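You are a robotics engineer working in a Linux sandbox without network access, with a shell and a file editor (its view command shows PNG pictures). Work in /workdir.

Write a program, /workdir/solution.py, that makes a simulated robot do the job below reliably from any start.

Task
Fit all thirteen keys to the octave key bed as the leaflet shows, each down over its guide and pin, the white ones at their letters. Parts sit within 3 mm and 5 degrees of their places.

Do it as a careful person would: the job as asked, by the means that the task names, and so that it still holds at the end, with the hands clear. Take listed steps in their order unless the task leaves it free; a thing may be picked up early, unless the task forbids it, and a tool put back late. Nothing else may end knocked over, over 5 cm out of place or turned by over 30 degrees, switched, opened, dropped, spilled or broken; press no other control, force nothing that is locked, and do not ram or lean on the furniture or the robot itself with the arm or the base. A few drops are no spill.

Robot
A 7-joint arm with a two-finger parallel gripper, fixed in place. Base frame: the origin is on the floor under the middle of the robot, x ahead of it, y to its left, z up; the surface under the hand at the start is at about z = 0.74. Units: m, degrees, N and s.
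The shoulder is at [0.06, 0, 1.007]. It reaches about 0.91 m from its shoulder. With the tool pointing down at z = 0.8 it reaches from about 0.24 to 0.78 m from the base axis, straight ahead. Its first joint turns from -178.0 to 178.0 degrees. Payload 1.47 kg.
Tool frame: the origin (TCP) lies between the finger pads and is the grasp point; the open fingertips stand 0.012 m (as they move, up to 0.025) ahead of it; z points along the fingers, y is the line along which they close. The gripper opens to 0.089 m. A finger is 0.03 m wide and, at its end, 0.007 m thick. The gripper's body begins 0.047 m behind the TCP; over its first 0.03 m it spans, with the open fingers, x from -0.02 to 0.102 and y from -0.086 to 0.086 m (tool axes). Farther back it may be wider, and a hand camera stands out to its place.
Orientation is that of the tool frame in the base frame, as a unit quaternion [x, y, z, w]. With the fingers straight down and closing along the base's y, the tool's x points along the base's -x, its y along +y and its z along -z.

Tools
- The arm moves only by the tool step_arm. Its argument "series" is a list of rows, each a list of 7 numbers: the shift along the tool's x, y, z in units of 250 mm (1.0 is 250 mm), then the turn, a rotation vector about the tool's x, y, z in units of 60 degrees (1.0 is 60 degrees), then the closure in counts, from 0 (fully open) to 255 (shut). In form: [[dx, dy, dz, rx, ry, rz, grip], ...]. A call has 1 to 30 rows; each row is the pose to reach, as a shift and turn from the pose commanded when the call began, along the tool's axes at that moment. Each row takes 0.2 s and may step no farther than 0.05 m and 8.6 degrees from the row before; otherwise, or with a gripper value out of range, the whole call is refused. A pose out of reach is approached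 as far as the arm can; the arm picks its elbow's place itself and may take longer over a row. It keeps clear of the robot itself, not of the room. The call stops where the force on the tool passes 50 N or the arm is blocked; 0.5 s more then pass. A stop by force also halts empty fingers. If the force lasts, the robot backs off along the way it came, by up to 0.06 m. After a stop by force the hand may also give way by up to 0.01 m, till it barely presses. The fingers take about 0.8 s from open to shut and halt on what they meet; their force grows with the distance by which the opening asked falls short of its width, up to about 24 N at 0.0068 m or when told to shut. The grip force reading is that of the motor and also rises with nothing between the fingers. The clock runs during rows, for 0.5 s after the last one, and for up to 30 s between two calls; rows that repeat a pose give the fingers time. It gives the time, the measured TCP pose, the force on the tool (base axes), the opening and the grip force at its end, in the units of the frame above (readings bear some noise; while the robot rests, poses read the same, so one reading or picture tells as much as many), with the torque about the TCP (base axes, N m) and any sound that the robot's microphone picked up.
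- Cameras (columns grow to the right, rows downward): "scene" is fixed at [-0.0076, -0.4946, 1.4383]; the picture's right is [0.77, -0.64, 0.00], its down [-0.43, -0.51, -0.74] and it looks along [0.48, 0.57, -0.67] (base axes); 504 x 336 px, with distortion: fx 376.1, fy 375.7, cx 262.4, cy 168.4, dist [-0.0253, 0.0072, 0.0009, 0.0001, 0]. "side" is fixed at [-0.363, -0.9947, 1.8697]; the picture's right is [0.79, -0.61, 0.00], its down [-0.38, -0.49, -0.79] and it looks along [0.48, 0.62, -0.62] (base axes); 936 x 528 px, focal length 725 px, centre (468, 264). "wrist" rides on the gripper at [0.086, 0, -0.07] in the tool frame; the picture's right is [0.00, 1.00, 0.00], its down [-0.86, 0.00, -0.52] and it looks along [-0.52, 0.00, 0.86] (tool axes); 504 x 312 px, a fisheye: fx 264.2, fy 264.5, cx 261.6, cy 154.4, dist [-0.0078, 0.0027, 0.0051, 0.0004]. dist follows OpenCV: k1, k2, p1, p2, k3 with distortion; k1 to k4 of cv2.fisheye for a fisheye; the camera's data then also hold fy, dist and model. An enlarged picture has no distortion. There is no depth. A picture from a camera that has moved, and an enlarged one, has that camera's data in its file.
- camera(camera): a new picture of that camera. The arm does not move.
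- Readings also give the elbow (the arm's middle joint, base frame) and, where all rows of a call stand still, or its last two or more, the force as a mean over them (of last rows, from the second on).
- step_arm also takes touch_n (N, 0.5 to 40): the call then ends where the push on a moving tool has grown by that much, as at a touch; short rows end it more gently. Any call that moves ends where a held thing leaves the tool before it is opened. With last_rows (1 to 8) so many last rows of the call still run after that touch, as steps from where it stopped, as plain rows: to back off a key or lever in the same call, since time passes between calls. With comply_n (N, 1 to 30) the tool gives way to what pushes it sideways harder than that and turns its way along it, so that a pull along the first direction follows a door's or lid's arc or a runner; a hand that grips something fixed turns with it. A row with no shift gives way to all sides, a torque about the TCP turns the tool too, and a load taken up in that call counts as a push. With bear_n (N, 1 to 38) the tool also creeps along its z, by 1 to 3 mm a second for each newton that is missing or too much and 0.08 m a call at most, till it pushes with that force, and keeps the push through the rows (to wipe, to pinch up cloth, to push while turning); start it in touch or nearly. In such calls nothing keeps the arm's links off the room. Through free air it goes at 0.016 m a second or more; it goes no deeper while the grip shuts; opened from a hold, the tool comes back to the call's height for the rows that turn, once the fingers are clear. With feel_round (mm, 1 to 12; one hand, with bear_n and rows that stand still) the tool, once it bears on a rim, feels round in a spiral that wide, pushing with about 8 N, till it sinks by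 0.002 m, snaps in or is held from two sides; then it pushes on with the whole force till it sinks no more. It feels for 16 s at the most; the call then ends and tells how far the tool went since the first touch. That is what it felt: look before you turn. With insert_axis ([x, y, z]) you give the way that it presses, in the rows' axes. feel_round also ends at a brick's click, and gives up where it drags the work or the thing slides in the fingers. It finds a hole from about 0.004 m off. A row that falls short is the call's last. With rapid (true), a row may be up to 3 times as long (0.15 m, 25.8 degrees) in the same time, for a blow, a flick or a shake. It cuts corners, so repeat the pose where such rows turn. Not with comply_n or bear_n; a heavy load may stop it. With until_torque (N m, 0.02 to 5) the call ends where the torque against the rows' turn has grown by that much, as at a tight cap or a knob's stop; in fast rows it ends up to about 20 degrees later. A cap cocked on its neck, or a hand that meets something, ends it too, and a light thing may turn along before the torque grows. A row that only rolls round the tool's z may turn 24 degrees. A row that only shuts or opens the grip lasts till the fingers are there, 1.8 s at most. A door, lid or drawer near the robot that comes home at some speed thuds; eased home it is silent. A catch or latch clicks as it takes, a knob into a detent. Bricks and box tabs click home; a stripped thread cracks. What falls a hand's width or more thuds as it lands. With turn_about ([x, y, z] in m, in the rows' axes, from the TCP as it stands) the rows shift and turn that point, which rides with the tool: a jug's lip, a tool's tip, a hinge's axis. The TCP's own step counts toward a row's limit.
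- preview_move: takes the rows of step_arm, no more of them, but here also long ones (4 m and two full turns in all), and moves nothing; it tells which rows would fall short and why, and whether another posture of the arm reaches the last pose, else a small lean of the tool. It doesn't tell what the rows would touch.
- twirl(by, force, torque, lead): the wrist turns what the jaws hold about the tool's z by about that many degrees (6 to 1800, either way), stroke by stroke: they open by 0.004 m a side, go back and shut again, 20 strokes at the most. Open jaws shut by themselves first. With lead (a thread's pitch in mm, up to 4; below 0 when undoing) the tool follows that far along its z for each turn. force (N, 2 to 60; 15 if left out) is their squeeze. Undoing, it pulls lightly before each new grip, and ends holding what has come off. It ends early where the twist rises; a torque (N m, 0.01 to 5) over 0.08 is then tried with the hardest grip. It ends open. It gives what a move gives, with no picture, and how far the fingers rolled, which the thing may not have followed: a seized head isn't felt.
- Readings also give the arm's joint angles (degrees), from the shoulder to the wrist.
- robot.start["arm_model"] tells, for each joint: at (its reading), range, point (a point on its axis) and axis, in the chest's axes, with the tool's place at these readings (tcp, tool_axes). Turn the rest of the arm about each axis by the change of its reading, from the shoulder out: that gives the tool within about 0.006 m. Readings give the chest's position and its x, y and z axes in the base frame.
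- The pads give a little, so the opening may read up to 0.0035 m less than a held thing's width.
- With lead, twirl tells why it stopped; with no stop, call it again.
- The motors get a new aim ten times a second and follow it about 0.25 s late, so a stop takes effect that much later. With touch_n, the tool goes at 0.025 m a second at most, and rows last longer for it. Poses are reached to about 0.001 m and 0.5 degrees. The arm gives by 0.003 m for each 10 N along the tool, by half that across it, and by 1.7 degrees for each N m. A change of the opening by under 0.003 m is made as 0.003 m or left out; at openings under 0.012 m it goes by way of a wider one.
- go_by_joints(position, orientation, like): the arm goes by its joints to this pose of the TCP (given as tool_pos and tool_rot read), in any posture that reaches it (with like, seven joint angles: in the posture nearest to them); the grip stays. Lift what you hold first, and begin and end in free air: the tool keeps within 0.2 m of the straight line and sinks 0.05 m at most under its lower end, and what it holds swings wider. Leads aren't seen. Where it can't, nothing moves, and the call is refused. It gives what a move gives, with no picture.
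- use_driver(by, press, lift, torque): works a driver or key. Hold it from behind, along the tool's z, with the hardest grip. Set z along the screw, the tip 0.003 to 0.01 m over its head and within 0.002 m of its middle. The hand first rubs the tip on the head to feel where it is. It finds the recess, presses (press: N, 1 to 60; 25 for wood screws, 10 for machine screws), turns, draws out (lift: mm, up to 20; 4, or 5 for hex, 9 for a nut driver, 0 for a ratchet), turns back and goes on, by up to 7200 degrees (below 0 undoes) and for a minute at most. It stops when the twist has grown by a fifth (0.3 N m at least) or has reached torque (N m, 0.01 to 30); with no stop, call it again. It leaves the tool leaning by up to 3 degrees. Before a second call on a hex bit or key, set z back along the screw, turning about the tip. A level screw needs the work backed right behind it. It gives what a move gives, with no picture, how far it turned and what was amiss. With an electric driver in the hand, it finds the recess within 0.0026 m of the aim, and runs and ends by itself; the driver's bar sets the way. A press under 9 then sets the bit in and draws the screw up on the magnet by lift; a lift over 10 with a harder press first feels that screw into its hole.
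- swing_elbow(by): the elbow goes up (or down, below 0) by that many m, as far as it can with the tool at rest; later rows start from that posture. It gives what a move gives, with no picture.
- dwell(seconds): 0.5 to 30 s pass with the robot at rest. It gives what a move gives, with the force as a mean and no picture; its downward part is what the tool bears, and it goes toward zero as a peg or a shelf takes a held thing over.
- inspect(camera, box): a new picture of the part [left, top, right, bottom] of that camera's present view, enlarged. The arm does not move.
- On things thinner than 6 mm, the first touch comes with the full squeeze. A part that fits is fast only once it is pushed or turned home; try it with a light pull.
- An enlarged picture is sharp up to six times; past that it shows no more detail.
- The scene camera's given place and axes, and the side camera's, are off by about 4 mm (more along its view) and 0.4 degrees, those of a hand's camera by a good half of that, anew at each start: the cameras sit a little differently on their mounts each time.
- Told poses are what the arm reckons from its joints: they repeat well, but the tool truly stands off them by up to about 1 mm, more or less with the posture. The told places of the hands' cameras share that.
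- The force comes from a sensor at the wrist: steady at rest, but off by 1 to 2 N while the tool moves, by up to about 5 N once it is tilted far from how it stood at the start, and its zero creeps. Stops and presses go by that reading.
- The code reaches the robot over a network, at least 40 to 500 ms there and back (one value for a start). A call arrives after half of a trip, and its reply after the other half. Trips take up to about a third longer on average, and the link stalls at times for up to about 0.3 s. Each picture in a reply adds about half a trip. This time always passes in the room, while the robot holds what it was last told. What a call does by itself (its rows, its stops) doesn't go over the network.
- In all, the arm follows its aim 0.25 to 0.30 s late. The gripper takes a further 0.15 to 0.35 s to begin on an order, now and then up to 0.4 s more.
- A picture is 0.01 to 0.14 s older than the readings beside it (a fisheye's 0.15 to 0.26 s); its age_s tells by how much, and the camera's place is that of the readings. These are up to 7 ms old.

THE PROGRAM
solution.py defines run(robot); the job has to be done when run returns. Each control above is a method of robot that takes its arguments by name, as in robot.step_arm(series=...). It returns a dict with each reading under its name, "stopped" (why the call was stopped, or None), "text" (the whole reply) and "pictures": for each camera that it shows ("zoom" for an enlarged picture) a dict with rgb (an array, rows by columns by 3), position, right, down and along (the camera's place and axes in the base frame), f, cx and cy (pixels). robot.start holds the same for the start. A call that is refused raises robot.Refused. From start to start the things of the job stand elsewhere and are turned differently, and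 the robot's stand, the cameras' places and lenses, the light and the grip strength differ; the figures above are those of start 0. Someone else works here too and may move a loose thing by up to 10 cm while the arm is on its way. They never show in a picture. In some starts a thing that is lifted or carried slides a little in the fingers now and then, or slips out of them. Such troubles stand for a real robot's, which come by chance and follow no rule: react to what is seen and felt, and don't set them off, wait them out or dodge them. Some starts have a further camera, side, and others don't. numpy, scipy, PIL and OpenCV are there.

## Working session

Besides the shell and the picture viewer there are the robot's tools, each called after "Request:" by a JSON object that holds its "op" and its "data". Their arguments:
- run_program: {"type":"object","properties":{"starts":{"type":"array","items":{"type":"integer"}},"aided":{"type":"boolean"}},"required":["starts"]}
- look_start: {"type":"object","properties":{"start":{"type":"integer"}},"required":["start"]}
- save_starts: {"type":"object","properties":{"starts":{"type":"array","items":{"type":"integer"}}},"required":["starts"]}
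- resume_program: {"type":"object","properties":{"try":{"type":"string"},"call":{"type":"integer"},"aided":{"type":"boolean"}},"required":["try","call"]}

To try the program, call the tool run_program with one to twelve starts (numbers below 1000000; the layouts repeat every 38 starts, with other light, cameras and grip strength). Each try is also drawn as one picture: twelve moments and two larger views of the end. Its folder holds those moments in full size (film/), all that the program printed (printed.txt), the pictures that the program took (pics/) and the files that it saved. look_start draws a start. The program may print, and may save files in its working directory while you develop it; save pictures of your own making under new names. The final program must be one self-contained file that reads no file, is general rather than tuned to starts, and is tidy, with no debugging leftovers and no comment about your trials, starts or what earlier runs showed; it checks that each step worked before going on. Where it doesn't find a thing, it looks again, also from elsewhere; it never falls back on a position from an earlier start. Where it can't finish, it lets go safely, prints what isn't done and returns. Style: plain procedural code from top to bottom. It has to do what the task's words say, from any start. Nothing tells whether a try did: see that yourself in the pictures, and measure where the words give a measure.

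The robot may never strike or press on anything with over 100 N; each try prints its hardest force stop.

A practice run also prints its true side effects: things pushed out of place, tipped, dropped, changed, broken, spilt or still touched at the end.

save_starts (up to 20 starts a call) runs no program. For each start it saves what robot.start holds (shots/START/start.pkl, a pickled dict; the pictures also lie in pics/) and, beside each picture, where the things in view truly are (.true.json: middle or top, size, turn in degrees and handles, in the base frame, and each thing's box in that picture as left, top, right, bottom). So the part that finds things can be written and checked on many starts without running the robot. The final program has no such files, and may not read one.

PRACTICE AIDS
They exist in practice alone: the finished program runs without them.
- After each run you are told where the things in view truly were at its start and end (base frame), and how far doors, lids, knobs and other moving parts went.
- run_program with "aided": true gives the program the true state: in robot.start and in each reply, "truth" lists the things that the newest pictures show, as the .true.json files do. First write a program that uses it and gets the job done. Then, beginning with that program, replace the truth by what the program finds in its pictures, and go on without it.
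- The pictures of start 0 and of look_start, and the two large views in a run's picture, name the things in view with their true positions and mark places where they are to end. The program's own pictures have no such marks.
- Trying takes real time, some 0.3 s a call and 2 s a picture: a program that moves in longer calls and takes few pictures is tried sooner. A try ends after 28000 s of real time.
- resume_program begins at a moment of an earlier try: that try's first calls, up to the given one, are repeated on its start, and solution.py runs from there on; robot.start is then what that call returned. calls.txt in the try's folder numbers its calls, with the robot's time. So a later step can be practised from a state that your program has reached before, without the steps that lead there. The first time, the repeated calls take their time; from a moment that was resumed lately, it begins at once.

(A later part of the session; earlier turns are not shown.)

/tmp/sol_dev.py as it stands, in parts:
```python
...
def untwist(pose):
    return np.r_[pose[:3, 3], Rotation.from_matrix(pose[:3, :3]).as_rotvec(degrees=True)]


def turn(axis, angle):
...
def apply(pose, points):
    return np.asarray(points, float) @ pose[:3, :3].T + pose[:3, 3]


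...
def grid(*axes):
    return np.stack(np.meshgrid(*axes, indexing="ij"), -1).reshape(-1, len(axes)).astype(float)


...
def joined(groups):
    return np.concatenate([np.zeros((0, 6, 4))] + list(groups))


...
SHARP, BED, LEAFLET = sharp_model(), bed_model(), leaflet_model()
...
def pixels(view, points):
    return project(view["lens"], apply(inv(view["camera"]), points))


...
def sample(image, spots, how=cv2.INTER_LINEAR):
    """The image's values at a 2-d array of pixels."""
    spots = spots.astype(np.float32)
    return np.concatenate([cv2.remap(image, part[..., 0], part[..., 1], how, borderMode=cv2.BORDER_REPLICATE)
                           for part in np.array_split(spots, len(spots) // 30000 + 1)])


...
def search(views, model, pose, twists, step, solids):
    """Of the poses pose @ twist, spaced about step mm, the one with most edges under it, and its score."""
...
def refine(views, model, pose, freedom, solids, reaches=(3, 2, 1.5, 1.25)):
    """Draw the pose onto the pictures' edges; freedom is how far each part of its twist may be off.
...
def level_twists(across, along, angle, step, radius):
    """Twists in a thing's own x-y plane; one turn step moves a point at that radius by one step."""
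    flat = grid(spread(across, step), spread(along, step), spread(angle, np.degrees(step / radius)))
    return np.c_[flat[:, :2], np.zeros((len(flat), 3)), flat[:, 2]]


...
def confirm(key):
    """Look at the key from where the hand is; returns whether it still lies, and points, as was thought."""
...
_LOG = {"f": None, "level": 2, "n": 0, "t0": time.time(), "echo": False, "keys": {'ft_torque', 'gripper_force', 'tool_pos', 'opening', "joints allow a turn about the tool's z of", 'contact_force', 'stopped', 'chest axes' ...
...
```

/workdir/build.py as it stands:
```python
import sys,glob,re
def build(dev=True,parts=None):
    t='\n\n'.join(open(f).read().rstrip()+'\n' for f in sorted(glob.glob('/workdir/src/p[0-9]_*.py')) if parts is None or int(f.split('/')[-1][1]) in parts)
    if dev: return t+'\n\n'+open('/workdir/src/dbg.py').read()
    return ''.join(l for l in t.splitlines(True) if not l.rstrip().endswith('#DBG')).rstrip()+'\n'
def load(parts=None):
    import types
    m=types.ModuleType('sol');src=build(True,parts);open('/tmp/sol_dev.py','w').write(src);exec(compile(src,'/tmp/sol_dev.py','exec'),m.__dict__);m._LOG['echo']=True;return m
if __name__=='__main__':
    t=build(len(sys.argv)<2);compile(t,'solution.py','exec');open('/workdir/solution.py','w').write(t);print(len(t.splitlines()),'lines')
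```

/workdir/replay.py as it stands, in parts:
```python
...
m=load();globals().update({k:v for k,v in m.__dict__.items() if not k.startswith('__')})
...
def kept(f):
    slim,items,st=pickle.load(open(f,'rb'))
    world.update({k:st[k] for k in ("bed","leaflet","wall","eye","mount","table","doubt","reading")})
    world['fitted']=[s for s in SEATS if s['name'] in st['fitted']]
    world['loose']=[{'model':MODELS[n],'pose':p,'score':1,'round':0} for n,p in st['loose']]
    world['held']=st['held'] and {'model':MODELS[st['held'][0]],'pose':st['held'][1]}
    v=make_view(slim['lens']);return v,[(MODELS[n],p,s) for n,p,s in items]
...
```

View /workdir/tmp/fs.png

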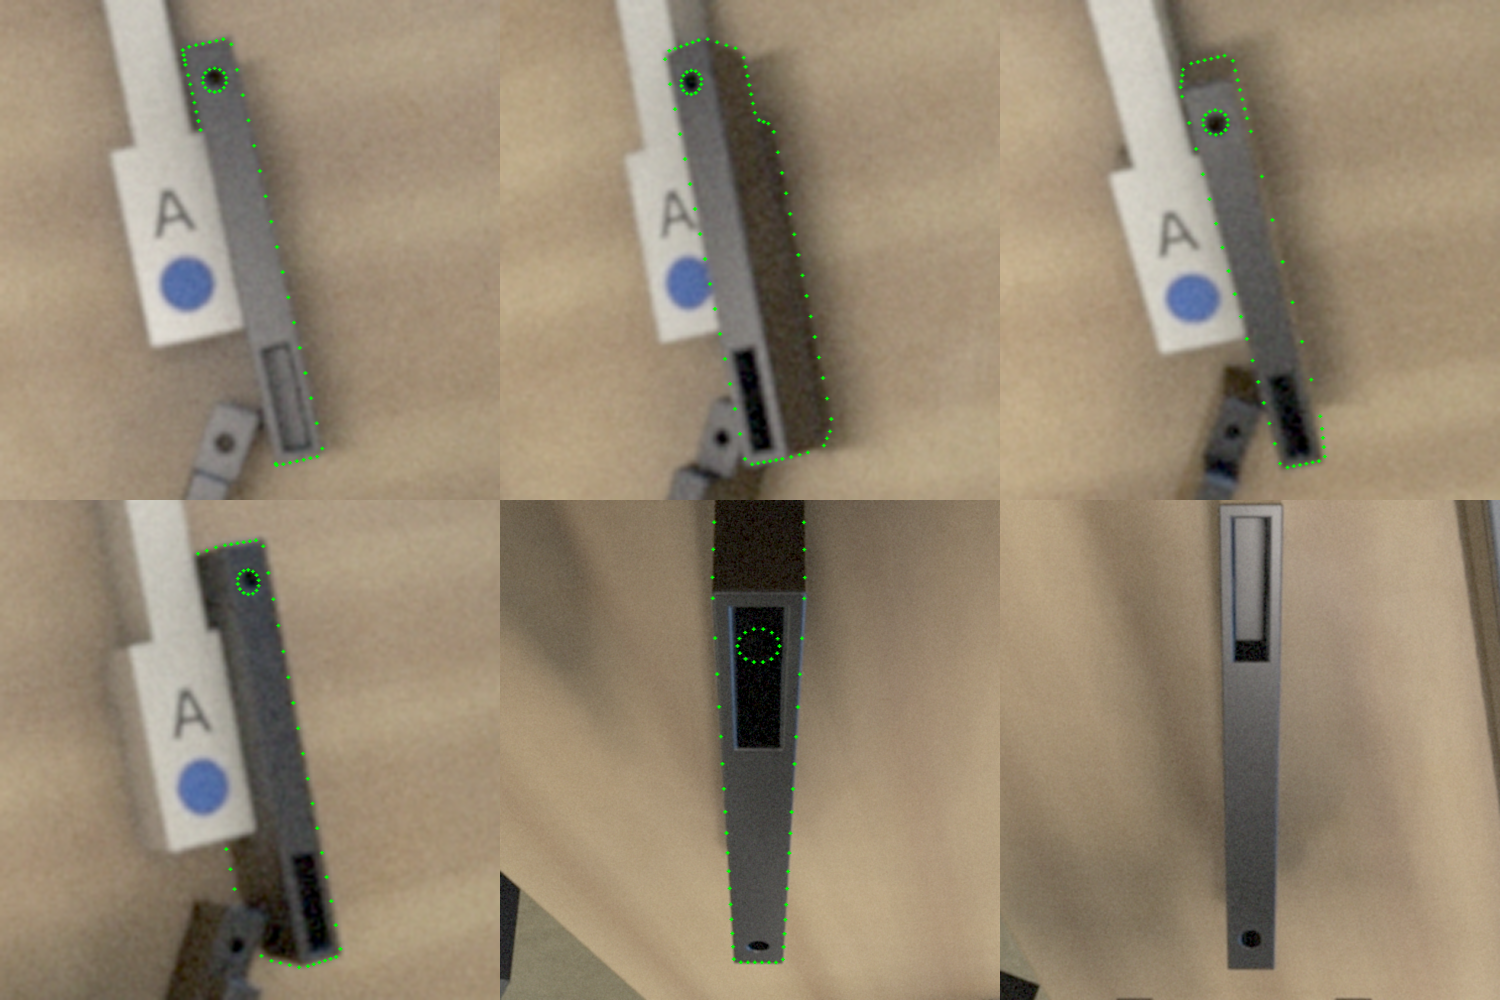

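```bash
cd /workdir && cat > /tmp/x.py <<'EOF'
from replay import *
m._LOG['level']=0
cf=sorted(glob.glob('runs/026_start66/dbg/*confirm.pkl'))
v,items=kept(cf[-1]);pose=items[0][1]@turn('z',180)
pose,s,c=refine(v,SHARP,pose,(2,2,0.3,0.3,1,1),joined([]),(5,4,3,2,1.5,1.25));print(s,c,untwist(pose))
v2,_=kept(cf[-2])
p2,_=search(v2,SHARP,pose,level_twists(3,3,2,0.5,60),0.5,joined([]))
p2,s,c=refine(v2,SHARP,p2,(2,2,0.3,0.3,1,1),joined([]),(5,4,3,2,1.5,1.25));print(s,c,untwist(p2))
ims=[]
for v,p in ((v,pose),(v2,p2)):
    xs=np.arange(-8,8,0.1);ys=np.arange(-54,54,0.1)
    pts=grid(xs,ys,(0,));sp=pixels(v,apply(p,pts)).reshape(len(xs),len(ys),2)
    im=sample(v['rgb'],sp);g=im.mean(-1)
    prof=g[70:90].mean(0);d=abs(np.gradient(cv2.GaussianBlur(prof,(0,0),1.5).ravel()))
    print('y',[(round(ys[i],1),round(d[i],1)) for i in range(1,len(d)-1) if d[i]>d[i-1] and d[i]>=d[i+1] and d[i]>1])
    prof=g[:,120:230].mean(1);d=abs(np.gradient(cv2.GaussianBlur(prof,(0,0),1.0).ravel()))
    print('x',[(round(xs[i],1),round(d[i],1)) for i in range(1,len(d)-1) if d[i]>d[i-1] and d[i]>=d[i+1] and d[i]>1])
    ims.append(np.uint8(255*(im[...,::-1]/255)**.6))
cv2.imwrite('tmp/fs.png',np.vstack(ims))
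EOF
python3 - < /tmp/x.py
```

```text
0.85 60 [180.75 360.39 769.73 174.63  41.35   1.35]
0.7777777777777778 63 [180.19 361.08 769.6  174.67  40.76  -0.02]
y [(-50.0, 2.8), (-49.5, 1.1), (-47.8, 3.8), (-22.1, 4.8), (-21.5, 2.0), (39.8, 3.4), (44.0, 4.2), (45.3, 1.2), (50.5, 6.8)]
x [(-7.6, 1.5), (-7.0, 1.9), (-6.7, 2.3), (-5.7, 3.3), (-5.3, 1.8), (-3.8, 5.3), (-3.3, 8.4), (3.2, 4.7), (3.7, 2.7), (4.1, 1.6), (5.6, 7.2)]
y [(-53.7, 1.3), (-50.9, 4.6), (-50.4, 9.9), (-48.8, 9.2), (-48.3, 7.1), (-30.5, 1.1), (-27.0, 7.8), (-22.7, 9.3), (39.3, 3.4), (43.9, 3.7), (50.3, 6.6)]
x [(-7.4, 2.7), (-6.2, 1.4), (-5.6, 7.2), (-3.7, 8.0), (-3.0, 7.6), (2.2, 5.6), (3.6, 12.0), (5.2, 5.7), (5.8, 5.3)]
```

View /workdir/tmp/fs.png

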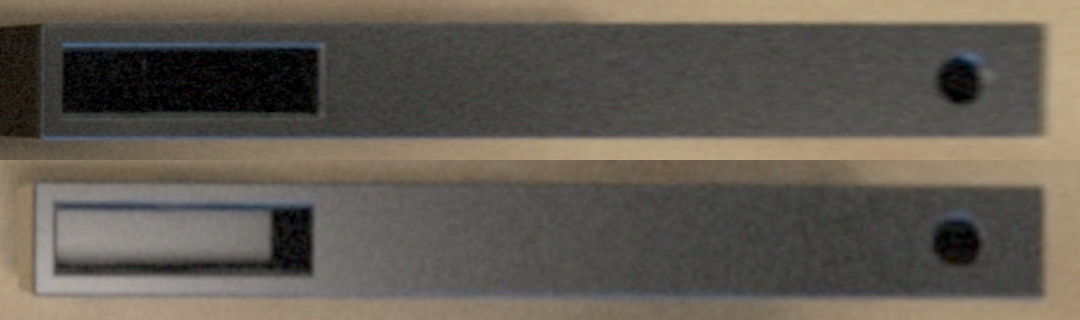

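```bash
cd /workdir && for s in 47 49 71 60; do echo "== $s"; grep -v "kept\|posture\|travel\|  miss\|gone?\|follow\|   key \|\] bar " runs/026_start$s/log.txt | grep -B5 -A4 "did not close" | sed 's/np.float64//g; s/  */ /g; s/\[ /[/g' | cut -c1-200; done; grep -h "posture swing" runs/026*/log.txt | cut -c1-200 | head -20; grep -h "posture?" runs/026*/log.txt | wc -l; grep -h "\] posture \[" runs/026*/log.txt | wc -l;  grep -h "posture?" runs/026*/log.txt | awk '{print $(NF-1), $NF}' | sort -n | tail -8
```

```text
== 47
[560.6|304] seated F [1.0, 1.0, 1.0] [-0.15 -0.93 0.03 -0. 0.06 -0.19]
[560.6|304] ===== G
[560.6|304] grip G 0.00 [-0. -48. 36.9 127.28 127.28 0. ] 32.60
[567.2|306] confirm G [array([0.95, 0.5 ])] [-0.37 0.2 0.58 -0.03 0.01 0.07]
[574.5|310] gripped 0.00 22.60 23.00 [-0.07 0.55 0.04 0.03 -0.08 0.03]
[578.1|312] TROUBLE the fingers did not close on the key
[582.1|315] keys [('G', 0.79, 295, 589, -57), ('high C', 0.98, 215, 802, -72)]
[582.1|315] ===== G
[582.1|315] grip G 0.00 [-0. -48. 36.9 127.28 127.28 0. ] 32.60
[587.4|318] confirm G [array([1. , 0.5])] [0.14 0.25 0.47 -0.02 0.01 0.05]
== 49
[379.4|245] ===== E
[379.4|245] grip E 0.00 [-0. -48. 36.9 127.28 127.28 0. ] 32.60
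[382.4|247] confirm E [array([0.97, 0.5 ])] [-0.79 -0.35 -0.01 0. 0. -0.02]
[389.1|251] touch on the way down [-0.02 0.32 -0.57 0. -0.23 0.04]
[392.1|253] gripped 0.00 22.60 19.00 [0.09 0.02 -1.67 0. -0.34 0.04]
[395.6|255] TROUBLE the fingers did not close on the key
[399.4|258] keys [('E', 0.81, 471, -206, -88), ('A', 0.96, 522, -330, -87)]
[399.4|258] ===== E
[399.4|258] grip E 6.00 [-0. -48. 36.9 127.28 127.28 0. ] 27.00
[402.6|260] confirm E [array([0.99, 0.5 ])] [-0.02 -0.07 -0.1 -0.01 0.01 0.05]
== 71
[432.7|297] seated F [0.95, 0.95, 0.57] [-0.36 -0.54 -0.05 -0. -0.03 0.03]
[432.7|297] ===== G
[432.7|297] grip G 0.00 [-0. -48. 36.9 127.28 127.28 0. ] 32.60
[435.1|299] confirm G [array([0.92, 0.5 ])] [-0.44 0.1 0.32 0.01 -0. -0. ]
[441.4|303] gripped 0.00 22.60 18.30 [-0.01 -0.05 -0.12 -0.1 0.02 -0.12]
[444.6|305] TROUBLE the fingers did not close on the key
[448.2|308] keys [('high C', 1.0, 596, 251, -21), ('G', 0.79, 611, 71, -95)]
[448.2|308] ===== G
[448.2|308] grip G 0.00 [-0. -48. 36.9 127.28 127.28 0. ] 32.60
[451.1|310] confirm G [array([0.97, 0.5 ])] [-0.57 0.65 0.63 -0.01 -0. 0.03]
== 60
[578.4|354] seated A [0.99, 0.99, 0.67] [-0.04 -0.62 0.18 -0.01 -0.04 -0. ]
[578.4|354] ===== B
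[578.4|354] grip B 0.00 [-0. -48. 36.9 127.28 127.28 0. ] 32.60
[584.5|356] confirm B [array([1. , 0.5])] [-0.02 0.02 0.04 -0. 0.01 -0.02]
[592.3|360] gripped 0.00 22.60 22.70 [0.11 -0.34 -0.14 -0.11 -0.09 0.06]
[595.9|362] TROUBLE the fingers did not close on the key
[603.4|365] keys [('high C', 0.9, 582, 401, -24), ('B', 0.97, 387, 315, 70)]
[603.4|365] ===== B
[603.4|365] grip B 0.00 [-0. -48. 36.9 127.28 127.28 0. ] 32.60
[611.9|368] confirm B [array([1. , 0.5])] [0.39 0.23 0.01 0. 0.07 0.01]
[3.4|2] posture swing 93.05 [103.6, -50.8, -64.3, 92.0, -47.4, 108.2, -147.9] [81.9, -20.1, -72.1, 95.3, -19.2, 91.1, -169.3] [ 0.1  -0.   -0.2   0.    0.11 -0.  ] None
[206.4|118] posture swing 79.03 [80.1, -53.6, -53.6, 152.2, -35.2, 49.5, 23.7] [38.6, -33.4, -15.1, 153.8, 13.0, 42.8, -13.1] [-0.16 -0.36 -0.42 -0.01  0.07 -0.16] None
[53.1|26] posture swing 49.86 [-0.3, -48.6, -42.6, 162.2, 0.6, 42.4, -20.1] [-38.0, -36.4, -4.6, 159.9, 38.8, 52.0, -49.1] [ 0.12 -0.14  0.11  0.03 -0.07  0.07] None
[99.0|51] posture swing 61.24 [36.8, -59.7, 32.1, 149.8, -3.4, 80.8, 81.9] [73.7, -48.2, 7.4, 148.3, -24.3, 88.0, 106.9] [-0.04 -0.69 -0.02  0.05 -0.05  0.07] None
[102.5|49] posture swing 74.98 [66.1, -62.3, -37.8, 140.8, -33.8, 93.0, 41.4] [18.9, -44.7, -10.5, 143.5, -7.4, 79.0, 10.8] [-0.46 -0.03 -0.18  0.17 -0.08  0.06] None
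[3.3|2] posture swing 52.02 [74.6, -45.4, -42.2, 115.6, -29.1, 100.0, -143.3] [31.8, -29.4, -19.5, 117.4, -9.4, 90.7, -165.3] [ 0.2  -0.    0.4   0.    0.11 -0.  ] None
[11.8|5] posture swing 51.10 [9.1, -48.9, 36.4, 137.1, -6.7, 77.3, 50.9] [39.8, -37.8, 16.5, 135.9, -24.1, 83.3, 69.2] [ 0.12  0.04  0.06  0.05  0.06 -0.  ] None
[27.4|14] posture swing 47.04 [-44.1, -43.2, 44.6, 125.0, 28.4, 67.0, -7.2] [-5.8, -28.8, 19.6, 126.5, 1.0, 60.6, 14.6] [-0.36  0.19  0.43  0.05 -0.09 -0.06] None
[180.6|89] posture swing 48.27 [41.7, -48.6, -37.9, 143.8, 0.7, 73.4, -51.4] [2.7, -36.4, -9.1, 142.6, 23.1, 79.1, -74.5] [-0.79 -0.2   0.89 -0.08  0.    0.28] None
[389.6|225] posture swing 96.42 [85.1, -72.0, -38.0, 149.9, -23.5, 95.1, 6.6] [33.1, -51.9, -6.5, 151.4, 5.2, 87.4, -32.9] [ 0.15 -0.12  0.08  0.01 -0.02 -0.06] None
[393.3|227] posture swing 58.52 [34.3, -58.5, -34.2, 155.3, -0.3, 88.0, -70.0] [5.3, -48.1, -12.2, 154.6, 14.7, 91.1, -90.8] [ 0.26  0.15 -0.38 -0.19 -0.07 -0.05] None
[397.1|230] posture swing 46.72 [6.3, -47.8, -36.6, 157.1, 10.2, 91.0, -124.8] [-23.5, -37.7, -10.3, 155.7, 21.9, 97.2, -142.5] [0.26 0.45 0.12 0.23 0.24 0.17] None
[408.6|238] posture swing 51.68 [27.9, -55.4, 36.0, 149.7, 14.3, 80.5, -0.8] [62.8, -43.8, 10.1, 150.1, -6.9, 78.7, 22.9] [0.1  0.13 0.27 0.17 0.   0.04] None
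[426.5|245] posture swing 55.44 [84.8, -59.1, -34.4, 143.8, -35.2, 75.6, 23.3] [46.9, -46.5, -10.8, 146.1, -7.4, 64.1, -2.3] [-0.1  -0.4   0.06  0.   -0.07 -0.2 ] None
[607.0|344] posture swing 111.60 [103.9, -66.0, -51.1, 155.8, -31.2, 57.9, 8.5] [47.7, -41.0, -2.5, 155.9, 28.7, 56.9, -40.1] [-0.49 -0.06  0.11 -0.04  0.05 -0.08] None
[2.8|2] posture swing 50.68 [82.2, -41.7, -48.5, 110.6, -30.3, 98.5, -142.9] [41.1, -24.1, -26.4, 112.3, -10.4, 89.5, -163.1] [ 0.   0.5 -0.2  0.   0.   0. ] None
[2.9|2] posture swing 61.35 [74.8, -46.1, -47.1, 112.1, -32.6, 101.2, -149.1] [25.8, -25.5, -21.6, 114.4, -9.2, 89.6, -173.8] [ 0.1   0.4   0.4   0.    0.   -0.11] None
226
216
21.47 26.20
21.82 80.50
22.23 23.42
23.04 99.00
26.88 83.45
27.23 88.32
28.58 39.86
48.68 16.96
```

```bash
cd /workdir && wc -l src/* && cat src/p1_models.py
```

```text
    43 src/dbg.py
    65 src/explib.py
    62 src/fitlib.py
   327 src/p1_models.py
   553 src/p2_vision.py
   293 src/p3_arm.py
   200 src/p4_survey.py
   343 src/p5_pick.py
   218 src/p6_place.py
    86 src/p7_run.py
  2190 total
"""Fit thirteen keys to the octave key bed, in the order of its leaflet.

Lengths are in mm and angles in degrees; poses are 4 x 4 matrices. Bed and key frames have
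x to the player's right, y from the front to the pins and z up from the underside.
"""
import contextlib
import functools
import itertools

import cv2
import numpy as np
from numpy.linalg import inv, norm
from scipy.optimize import least_squares
from scipy.spatial import ConvexHull
from scipy.spatial.transform import Rotation

# ---------------------------------------------------------------- measures

PITCH = 165 / 7
WHITE_X = [(i - 3.5) * PITCH for i in range(8)]
SHARP_X = [-73.07, -44.79, -3.37, 23.57, 50.51]
WHITE_NAMES = ["low C", "D", "E", "F", "G", "A", "B", "high C"]
SHARP_NAMES = ["C sharp", "D sharp", "F sharp", "G sharp", "A sharp"]
TAILS = [(-11.3, 2.7), (-7.3, 7.3), (-2.7, 11.3), (-11.3, 1.65),
         (-8.4, 5.0), (-5.0, 8.4), (-1.65, 11.3), (-11.3, 11.3)]
DOT_COLOURS = [(.78, .16, .16), (.93, .50, .16), (.93, .80, .20), (.18, .58, .25),
               (.13, .62, .64), (.16, .28, .75), (.46, .20, .64), (.78, .16, .16)]
KEY_HEIGHT, SHARP_HEIGHT = 19.6, 31.0
FELT_Z, GUIDE_Z, PIN_Z, PIN_Y = 19.8, 34.3, 44.5, 52.03
CARRY_Z = 88.0
LEAFLET_LEAN = 62.0

SHOULDER = np.array([60.0, 0.0, 1007.0])
ARM_SPAN, UPPER_ARM, WRIST_BACK, WRIST_SIDE = 649.0, 298.0, 246.8, 76.0
FULL_OPENING = 88.8

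world = {}


class Trouble(Exception):
    """A step that did not work."""


# ---------------------------------------------------------------- poses and solids

def shift(x=0.0, y=0.0, z=0.0):
    pose = np.eye(4)
    pose[:3, 3] = x, y, z
    return pose


def twist(six):
    pose = shift(*six[:3])
    pose[:3, :3] = Rotation.from_rotvec(six[3:], degrees=True).as_matrix()
    return pose


def untwist(pose):
    return np.r_[pose[:3, 3], Rotation.from_matrix(pose[:3, :3]).as_rotvec(degrees=True)]


def turn(axis, angle):
    first, second = {"x": (1, 2), "y": (2, 0), "z": (0, 1)}[axis]
    pose = np.eye(4)
    pose[first, first] = pose[second, second] = np.cos(np.radians(angle))
    pose[second, first] = np.sin(np.radians(angle))
    pose[first, second] = -pose[second, first]
    return pose


def apply(pose, points):
    return np.asarray(points, float) @ pose[:3, :3].T + pose[:3, 3]


def heading(vector):
    return np.degrees(np.arctan2(vector[1], vector[0]))


def wrap(angle):
    return (angle + 180) % 360 - 180


def on_table(x, y, yaw):
    return shift(x, y, world["table"]) @ turn("z", yaw)


def grid(*axes):
    return np.stack(np.meshgrid(*axes, indexing="ij"), -1).reshape(-1, len(axes)).astype(float)


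def spread(limit, step):
    count = int(round(limit / step))
    return np.arange(-count, count + 1) * step


def box(x0, x1, y0, y1, z0, z1):
    """A convex solid is six planes (a, b, c, d), with a x + b y + c z + d below 0 inside."""
    return np.array([[-1, 0, 0, x0], [1, 0, 0, -x1], [0, -1, 0, y0],
                     [0, 1, 0, -y1], [0, 0, -1, z0], [0, 0, 1, -z1]], float)


def plane(normal, point):
    normal = np.array(normal) / norm(normal)
    return np.r_[normal, -normal @ point]


def placed_at(pose, solids):
    return np.reshape(solids, (-1, 6, 4)) @ inv(pose)


def joined(groups):
    return np.concatenate([np.zeros((0, 6, 4))] + list(groups))


def gap(points, solids):
    """For each point, a lower bound of its distance from the solids."""
    if not len(solids):
        return np.full(len(points), 1e3)
    planes = solids.transpose(1, 0, 2).reshape(-1, 4)
    heights = planes[:, :3] @ points.T + planes[:, 3:]
    return heights.reshape(6, len(solids), -1).max(0).min(0)


def blocked(points, eye, solids, skin=0.2):
    """For each point, whether the line from it to the eye passes through a solid."""
    if not len(solids):
        return np.zeros(len(points), bool)
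    planes = solids.transpose(1, 0, 2).reshape(-1, 4)
    here = (planes[:, :3] @ points.T + planes[:, 3:] + skin).reshape(6, len(solids), -1)
    there = (planes[:, :3] @ eye + planes[:, 3] + skin).reshape(6, len(solids), 1)
    cross = here / (here - there + 1e-9)
    enter = np.where(here > 0, np.where(there > 0, 2.0, cross), 0.0).max(0)
    leave = np.where(there > 0, np.where(here > 0, -1.0, cross), 1.0).min(0)
    return (enter < leave).any(0)


def shell(x0, x1, y0, y1, z0, z1, step):
    """Points on the faces of a box."""
    limits = np.array([[x0, x1], [y0, y1], [z0, z1]], float)
    points = grid(*[np.linspace(a, b, int(np.ceil(abs(b - a) / step)) + 1) for a, b in limits])
    return points[(np.isclose(points, limits[:, 0]) | np.isclose(points, limits[:, 1])).any(1)]


# ---------------------------------------------------------------- models of the things

def segment(start, end):
    """Edge samples are rows of a point and the edge's direction there."""
    start, end = np.array(start, float), np.array(end, float)
    length = norm(end - start)
    if length < 2:
        return np.zeros((0, 6))
    count = int(np.ceil(1.6 * np.sqrt(length)))
    margin = min(0.3, 1.6 / length)
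    points = start + np.linspace(margin, 1 - margin, count)[:, None] * (end - start)
    return np.c_[points, np.tile((end - start) / length, (count, 1))]


def outline(corners, z):
    return np.vstack([segment((*a, z), (*b, z)) for a, b in zip(corners, corners[1:] + corners[:1])])


def rectangle(x0, x1, y0, y1, z):
    return outline([(x0, y0), (x1, y0), (x1, y1), (x0, y1)], z)


def ring(x, y, z, radius, count):
    angles = np.arange(count) * 2 * np.pi / count
    cos, sin = np.cos(angles), np.sin(angles)
    return np.c_[x + radius * cos, y + radius * sin, z + 0 * cos, -sin, cos, 0 * cos]


def white_model(index):
    left, right = TAILS[index]
    top, hole = KEY_HEIGHT, ((left + right) / 2, 66.05)
    corners = [(-11.3, -75), (11.3, -75), (11.3, -27), (right, -27),
               (right, 75), (left, 75), (left, -27), (-11.3, -27)]
    posts = [(-11.3, -75), (11.3, -75), (left, 75), (right, 75)]
    posts += [(x, -27) for x, tail in ((-11.3, left), (11.3, right)) if x != tail]
    edges = [outline(corners, 0), outline(corners, top), ring(0, -62.1, top, 6.95, 20),
             ring(*hole, top, 2.45, 10), ring(*hole, 0, 2.45, 10), rectangle(-9.3, 9.3, -73, -29, 0)]
    edges += [segment((*p, 0), (*p, top)) for p in posts]
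    return {"name": WHITE_NAMES[index], "white": index, "edges": np.vstack(edges), "outer_only": None,
            "solids": np.array([box(-11.3, 11.3, -75, -27, 0, top), box(left, right, -30, 75, 0, top)]),
            "skin": np.vstack([shell(-11.3, 11.3, -75, -27, 0, top, 12), shell(left, right, -27, 75, 0, top, 12)]),
            "corners": grid((-11.3, 11.3), (-75, 75), (0, top)), "core": grid(hole[:1], range(-55, 70, 10), (top / 2,)),
            "rails": grid(sorted({-11.3, left, right, 11.3}), (0, top)), "rim": ring(*hole, top, 2.45, 40),
            "hole": np.r_[hole, 0], "pocket": np.array([0, -67.7, 0]), "half_length": 75.0}


def sharp_model():
    low, top = KEY_HEIGHT, SHARP_HEIGHT
    inner = [ring(0, 41.4, low, 2.78, 14), ring(0, 41.4, 0, 2.78, 14),
             rectangle(-5.55, 5.55, 33.1, 50.25, low), rectangle(-4.4, 4.4, -45.3, 32.9, top)]
    outer = [rectangle(-5.7, 5.7, -50.35, 50.35, 0), segment((-5.7, -50.35, low), (5.7, -50.35, low))]
    for side in (-1, 1):
        x = 5.7 * side
        outer += [segment((x, -50.4, low), (x, 33, low))[::2], segment((x, 33, low), (4.5 * side, 33, top))[::2],
                  segment((x, -50.35, 0), (x, -50.35, low))[::2], segment((x, 50.35, 0), (x, 50.35, low))[::2],
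                  segment((x, -50.35, low), (4.5 * side, -45.3, top))[::2]]
    inner, outer = np.vstack(inner), np.vstack(outer)
    crown = box(0, 0, 0, 33, low - 0.6, top)
    crown[:3] = (plane((-11.4, 0, 1.15), (-5.75, 0, low)), plane((11.4, 0, 1.15), (5.75, 0, low)),
                 plane((0, -11.4, 5.1), (0, -50.4, low)))
    return {"name": "sharp", "white": None, "edges": np.vstack([inner, outer]),
            "outer_only": np.r_[np.zeros(len(inner), bool), np.ones(len(outer), bool)],
            "solids": np.array([box(-5.75, 5.75, -50.4, 50.4, 0, low), crown]),
            "skin": shell(-5.75, 5.75, -50.4, 50.4, 0, top, 12),
            "corners": grid((-5.75, 5.75), (-50.4, 50.4), (0, top)), "core": grid((0,), spread(30, 10), (8, 22)),
            "rails": np.vstack([grid((-5.7, 5.7), (0, low)), grid((-4.4, 4.4), (top,))]),
            "rim": ring(0, 41.4, low, 2.78, 40),
            "hole": np.array([0, 41.4, 0]), "pocket": np.array([0, -43.2, 0]), "half_length": 50.4}


def bed_model():
    edges = [rectangle(-94.8, 94.8, 68.5, 110, 42)]
    solids = [box(-109.6, 109.6, -111.5, 110, 0, FELT_Z), box(-96.5, 96.5, -111.5, -91.4, 0, 24),
              box(-94.8, 94.8, 68.5, 110, 0, 42)]
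    edges += [segment((-94, y, 24), (94, y, 24)) for y in (-111.5, -91.4)]
    for x0, x1 in ((-109.6, -96.6), (96.6, 109.6)):
        edges.append(rectangle(x0, x1, -112.2, 110.3, 28.4))
        solids.append(box(x0, x1, -112.2, 110.3, 0, 28.4))
    for x in WHITE_X:
        edges += [ring(x - 5.03, -101.75, 24.05, 4.08, 12),
                  rectangle(x - 8.3, x + 8.3, -85.75, -77.6, GUIDE_Z)[::2]]
        solids.append(box(x - 8.3, x + 8.3, -85.75, -77.6, 0, GUIDE_Z))
    for x in SHARP_X:
        edges.append(rectangle(x - 2.85, x + 2.85, -36.6, -28.6, GUIDE_Z)[::2])
        solids.append(box(x - 2.85, x + 2.85, -36.6, -28.6, 0, GUIDE_Z))
    edges += [ring(29.93 + 6 * i, 77.16 + 6 * j, 42.05, 1.55, 4) for i in range(0, 10, 3) for j in range(0, 5, 2)]
    return {"edges": np.vstack(edges), "outer_only": None, "solids": np.array(solids),
            "pins": box(-89, 85, PIN_Y - 2, PIN_Y + 2, 0, PIN_Z),
            "corners": grid((-110, 110), (-112, 112), (20, 42))}


def leaflet_model():
    """The leaflet's frame lies in the middle of its foot line, with y towards its back."""
    board = turn("x", LEAFLET_LEAN)
    edges = np.vstack([rectangle(-210, 210, 3, 300, 0), rectangle(107, 196, 18, 112, 0),
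                       segment((-203, 142, 0), (203, 142, 0))]
                      + [segment((u, 10, 0), (u, 270, 0)) for u in (-101.5, 0, 101.5)])
    wedge = box(-210, 210, 0, 195, 0, 266)
    wedge[2] = plane(board[:3, 2], (0, 0, 0))
    cells = grid((-146, -47, 53, 152), (66, 198), (0,))
    dark = grid((-22, 22), (-14, 14), (0,))
    light = np.array([(-42, 26, 0), (42, -24, 0), (-5, 43, 0), (28, 36, 0), (-28, -36, 0), (10, -44, 0)])
    return {"edges": np.c_[apply(board, edges[:, :3]), edges[:, 3:] @ board[:3, :3].T],
            "outer_only": None, "solids": wedge[None],
            "spots": apply(board, (cells[:, None] + np.vstack([dark, light])).reshape(-1, 3))}


def in_frame_of(frame, model):
    """The same key, described in a frame that is turned against its own."""
    edges = np.c_[model["edges"][:, :3] @ frame[:3, :3], model["edges"][:, 3:] @ frame[:3, :3]]
    return model | {"edges": edges, "solids": placed_at(inv(frame), model["solids"])}


WHITES = [white_model(i) for i in range(8)]
SHARP, BED, LEAFLET = sharp_model(), bed_model(), leaflet_model()
SEATS = [{"name": name, "model": SHARP, "pose": shift(x, PIN_Y - SHARP["hole"][1], FELT_Z)}
         for name, x in zip(SHARP_NAMES, SHARP_X)]
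SEATS += [{"name": model["name"], "model": model, "pose": shift(x, PIN_Y - model["hole"][1], FELT_Z)}
          for model, x in zip(WHITES, WHITE_X)]


UPRIGHT, ON_END = 0, 1
RESTS = [np.eye(4), turn("x", 90), turn("y", -90), turn("y", 180), turn("y", 90)]


def resting(model, rest):
    """A key's pose on a level plane through the origin: upright, on its head end, or with another face up."""
    return shift(z=-apply(RESTS[rest], model["corners"])[:, 2].min()) @ RESTS[rest]


def is_upright(pose):
    return pose[2, 2] > 0.997 and abs(pose[2, 3] - world["table"]) < 4


def tip_depth(opening):
    """How far the fingertips stand ahead of the TCP."""
    return float(np.interp(opening, (0, 12, 23, 30, 37, 54, 72, 89), (24.5, 25.2, 25.3, 25.1, 24.5, 22.2, 18.2, 12.3)))


def finger_boxes(opening):
    tip, inner = tip_depth(opening), opening / 2
    half = [(-16, 16, inner, inner + 7, tip - 12, tip), (-16, 16, inner, inner + 13, tip - 38, tip - 11),
            (-14, 14, inner, inner + 20, tip - 54, tip - 36), (-8, 8, inner, inner + 36, tip - 64, tip - 46),
            (-8, 8, inner, inner + 49 - opening / 13, tip - 92, tip - 58)]
    return half + [(x0, x1, -y1, -y0, z0, z1) for x0, x1, y0, y1, z0, z1 in half]


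BODY_POINTS = np.vstack([shell(*limits, 18) for limits in (
    (-27, 27, -52, 52, -90, -42), (-37, 37, -52, 52, -180, -90), (-58, -33, -18, 18, -124, -82),
    (76, 110, -17, 17, -100, -64), (36, 84, -12, 12, -130, -92), (-38, 38, -38, 38, -290, -180))])


@functools.lru_cache(maxsize=None)
def hand_points_at(opening):
    fingers = [shell(*limits, 5 if limits[5] > -5 else 12) for limits in finger_boxes(opening)]
    return np.vstack(fingers + [BODY_POINTS])


def hand_points(opening):
    return hand_points_at(round(2 * opening) / 2)


def on_known_table(points, margin=0.0):
    """Whether the points lie among the places where things have been seen on the table."""
    ground = np.array(world["ground"] + list(apply(world["bed"], BED["corners"])[:, :2]))
    sides = ConvexHull(ground).equations
    return (points[:, :2] @ sides[:, :2].T + sides[:, 2]).max(1) < margin


def things(without=None, thin=False):
    """The solids on the table, but for one thing; with thin, the row of pins counts as one."""
    groups = [placed_at(key["pose"], key["model"]["solids"]) for key in world["loose"] if key is not without]
    if world["bed"] is not None:
        groups += [placed_at(world["bed"] @ seat["pose"], seat["model"]["solids"])
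                   for seat in world["fitted"] if seat is not without]
        if without is not BED:
            groups.append(placed_at(world["bed"], BED["solids"]))
        if thin:
            groups.append(placed_at(world["bed"], BED["pins"]))
    if world["leaflet"] is not None and without is not LEAFLET:
        groups.append(placed_at(world["leaflet"], LEAFLET["solids"]))
    return joined(groups)
```

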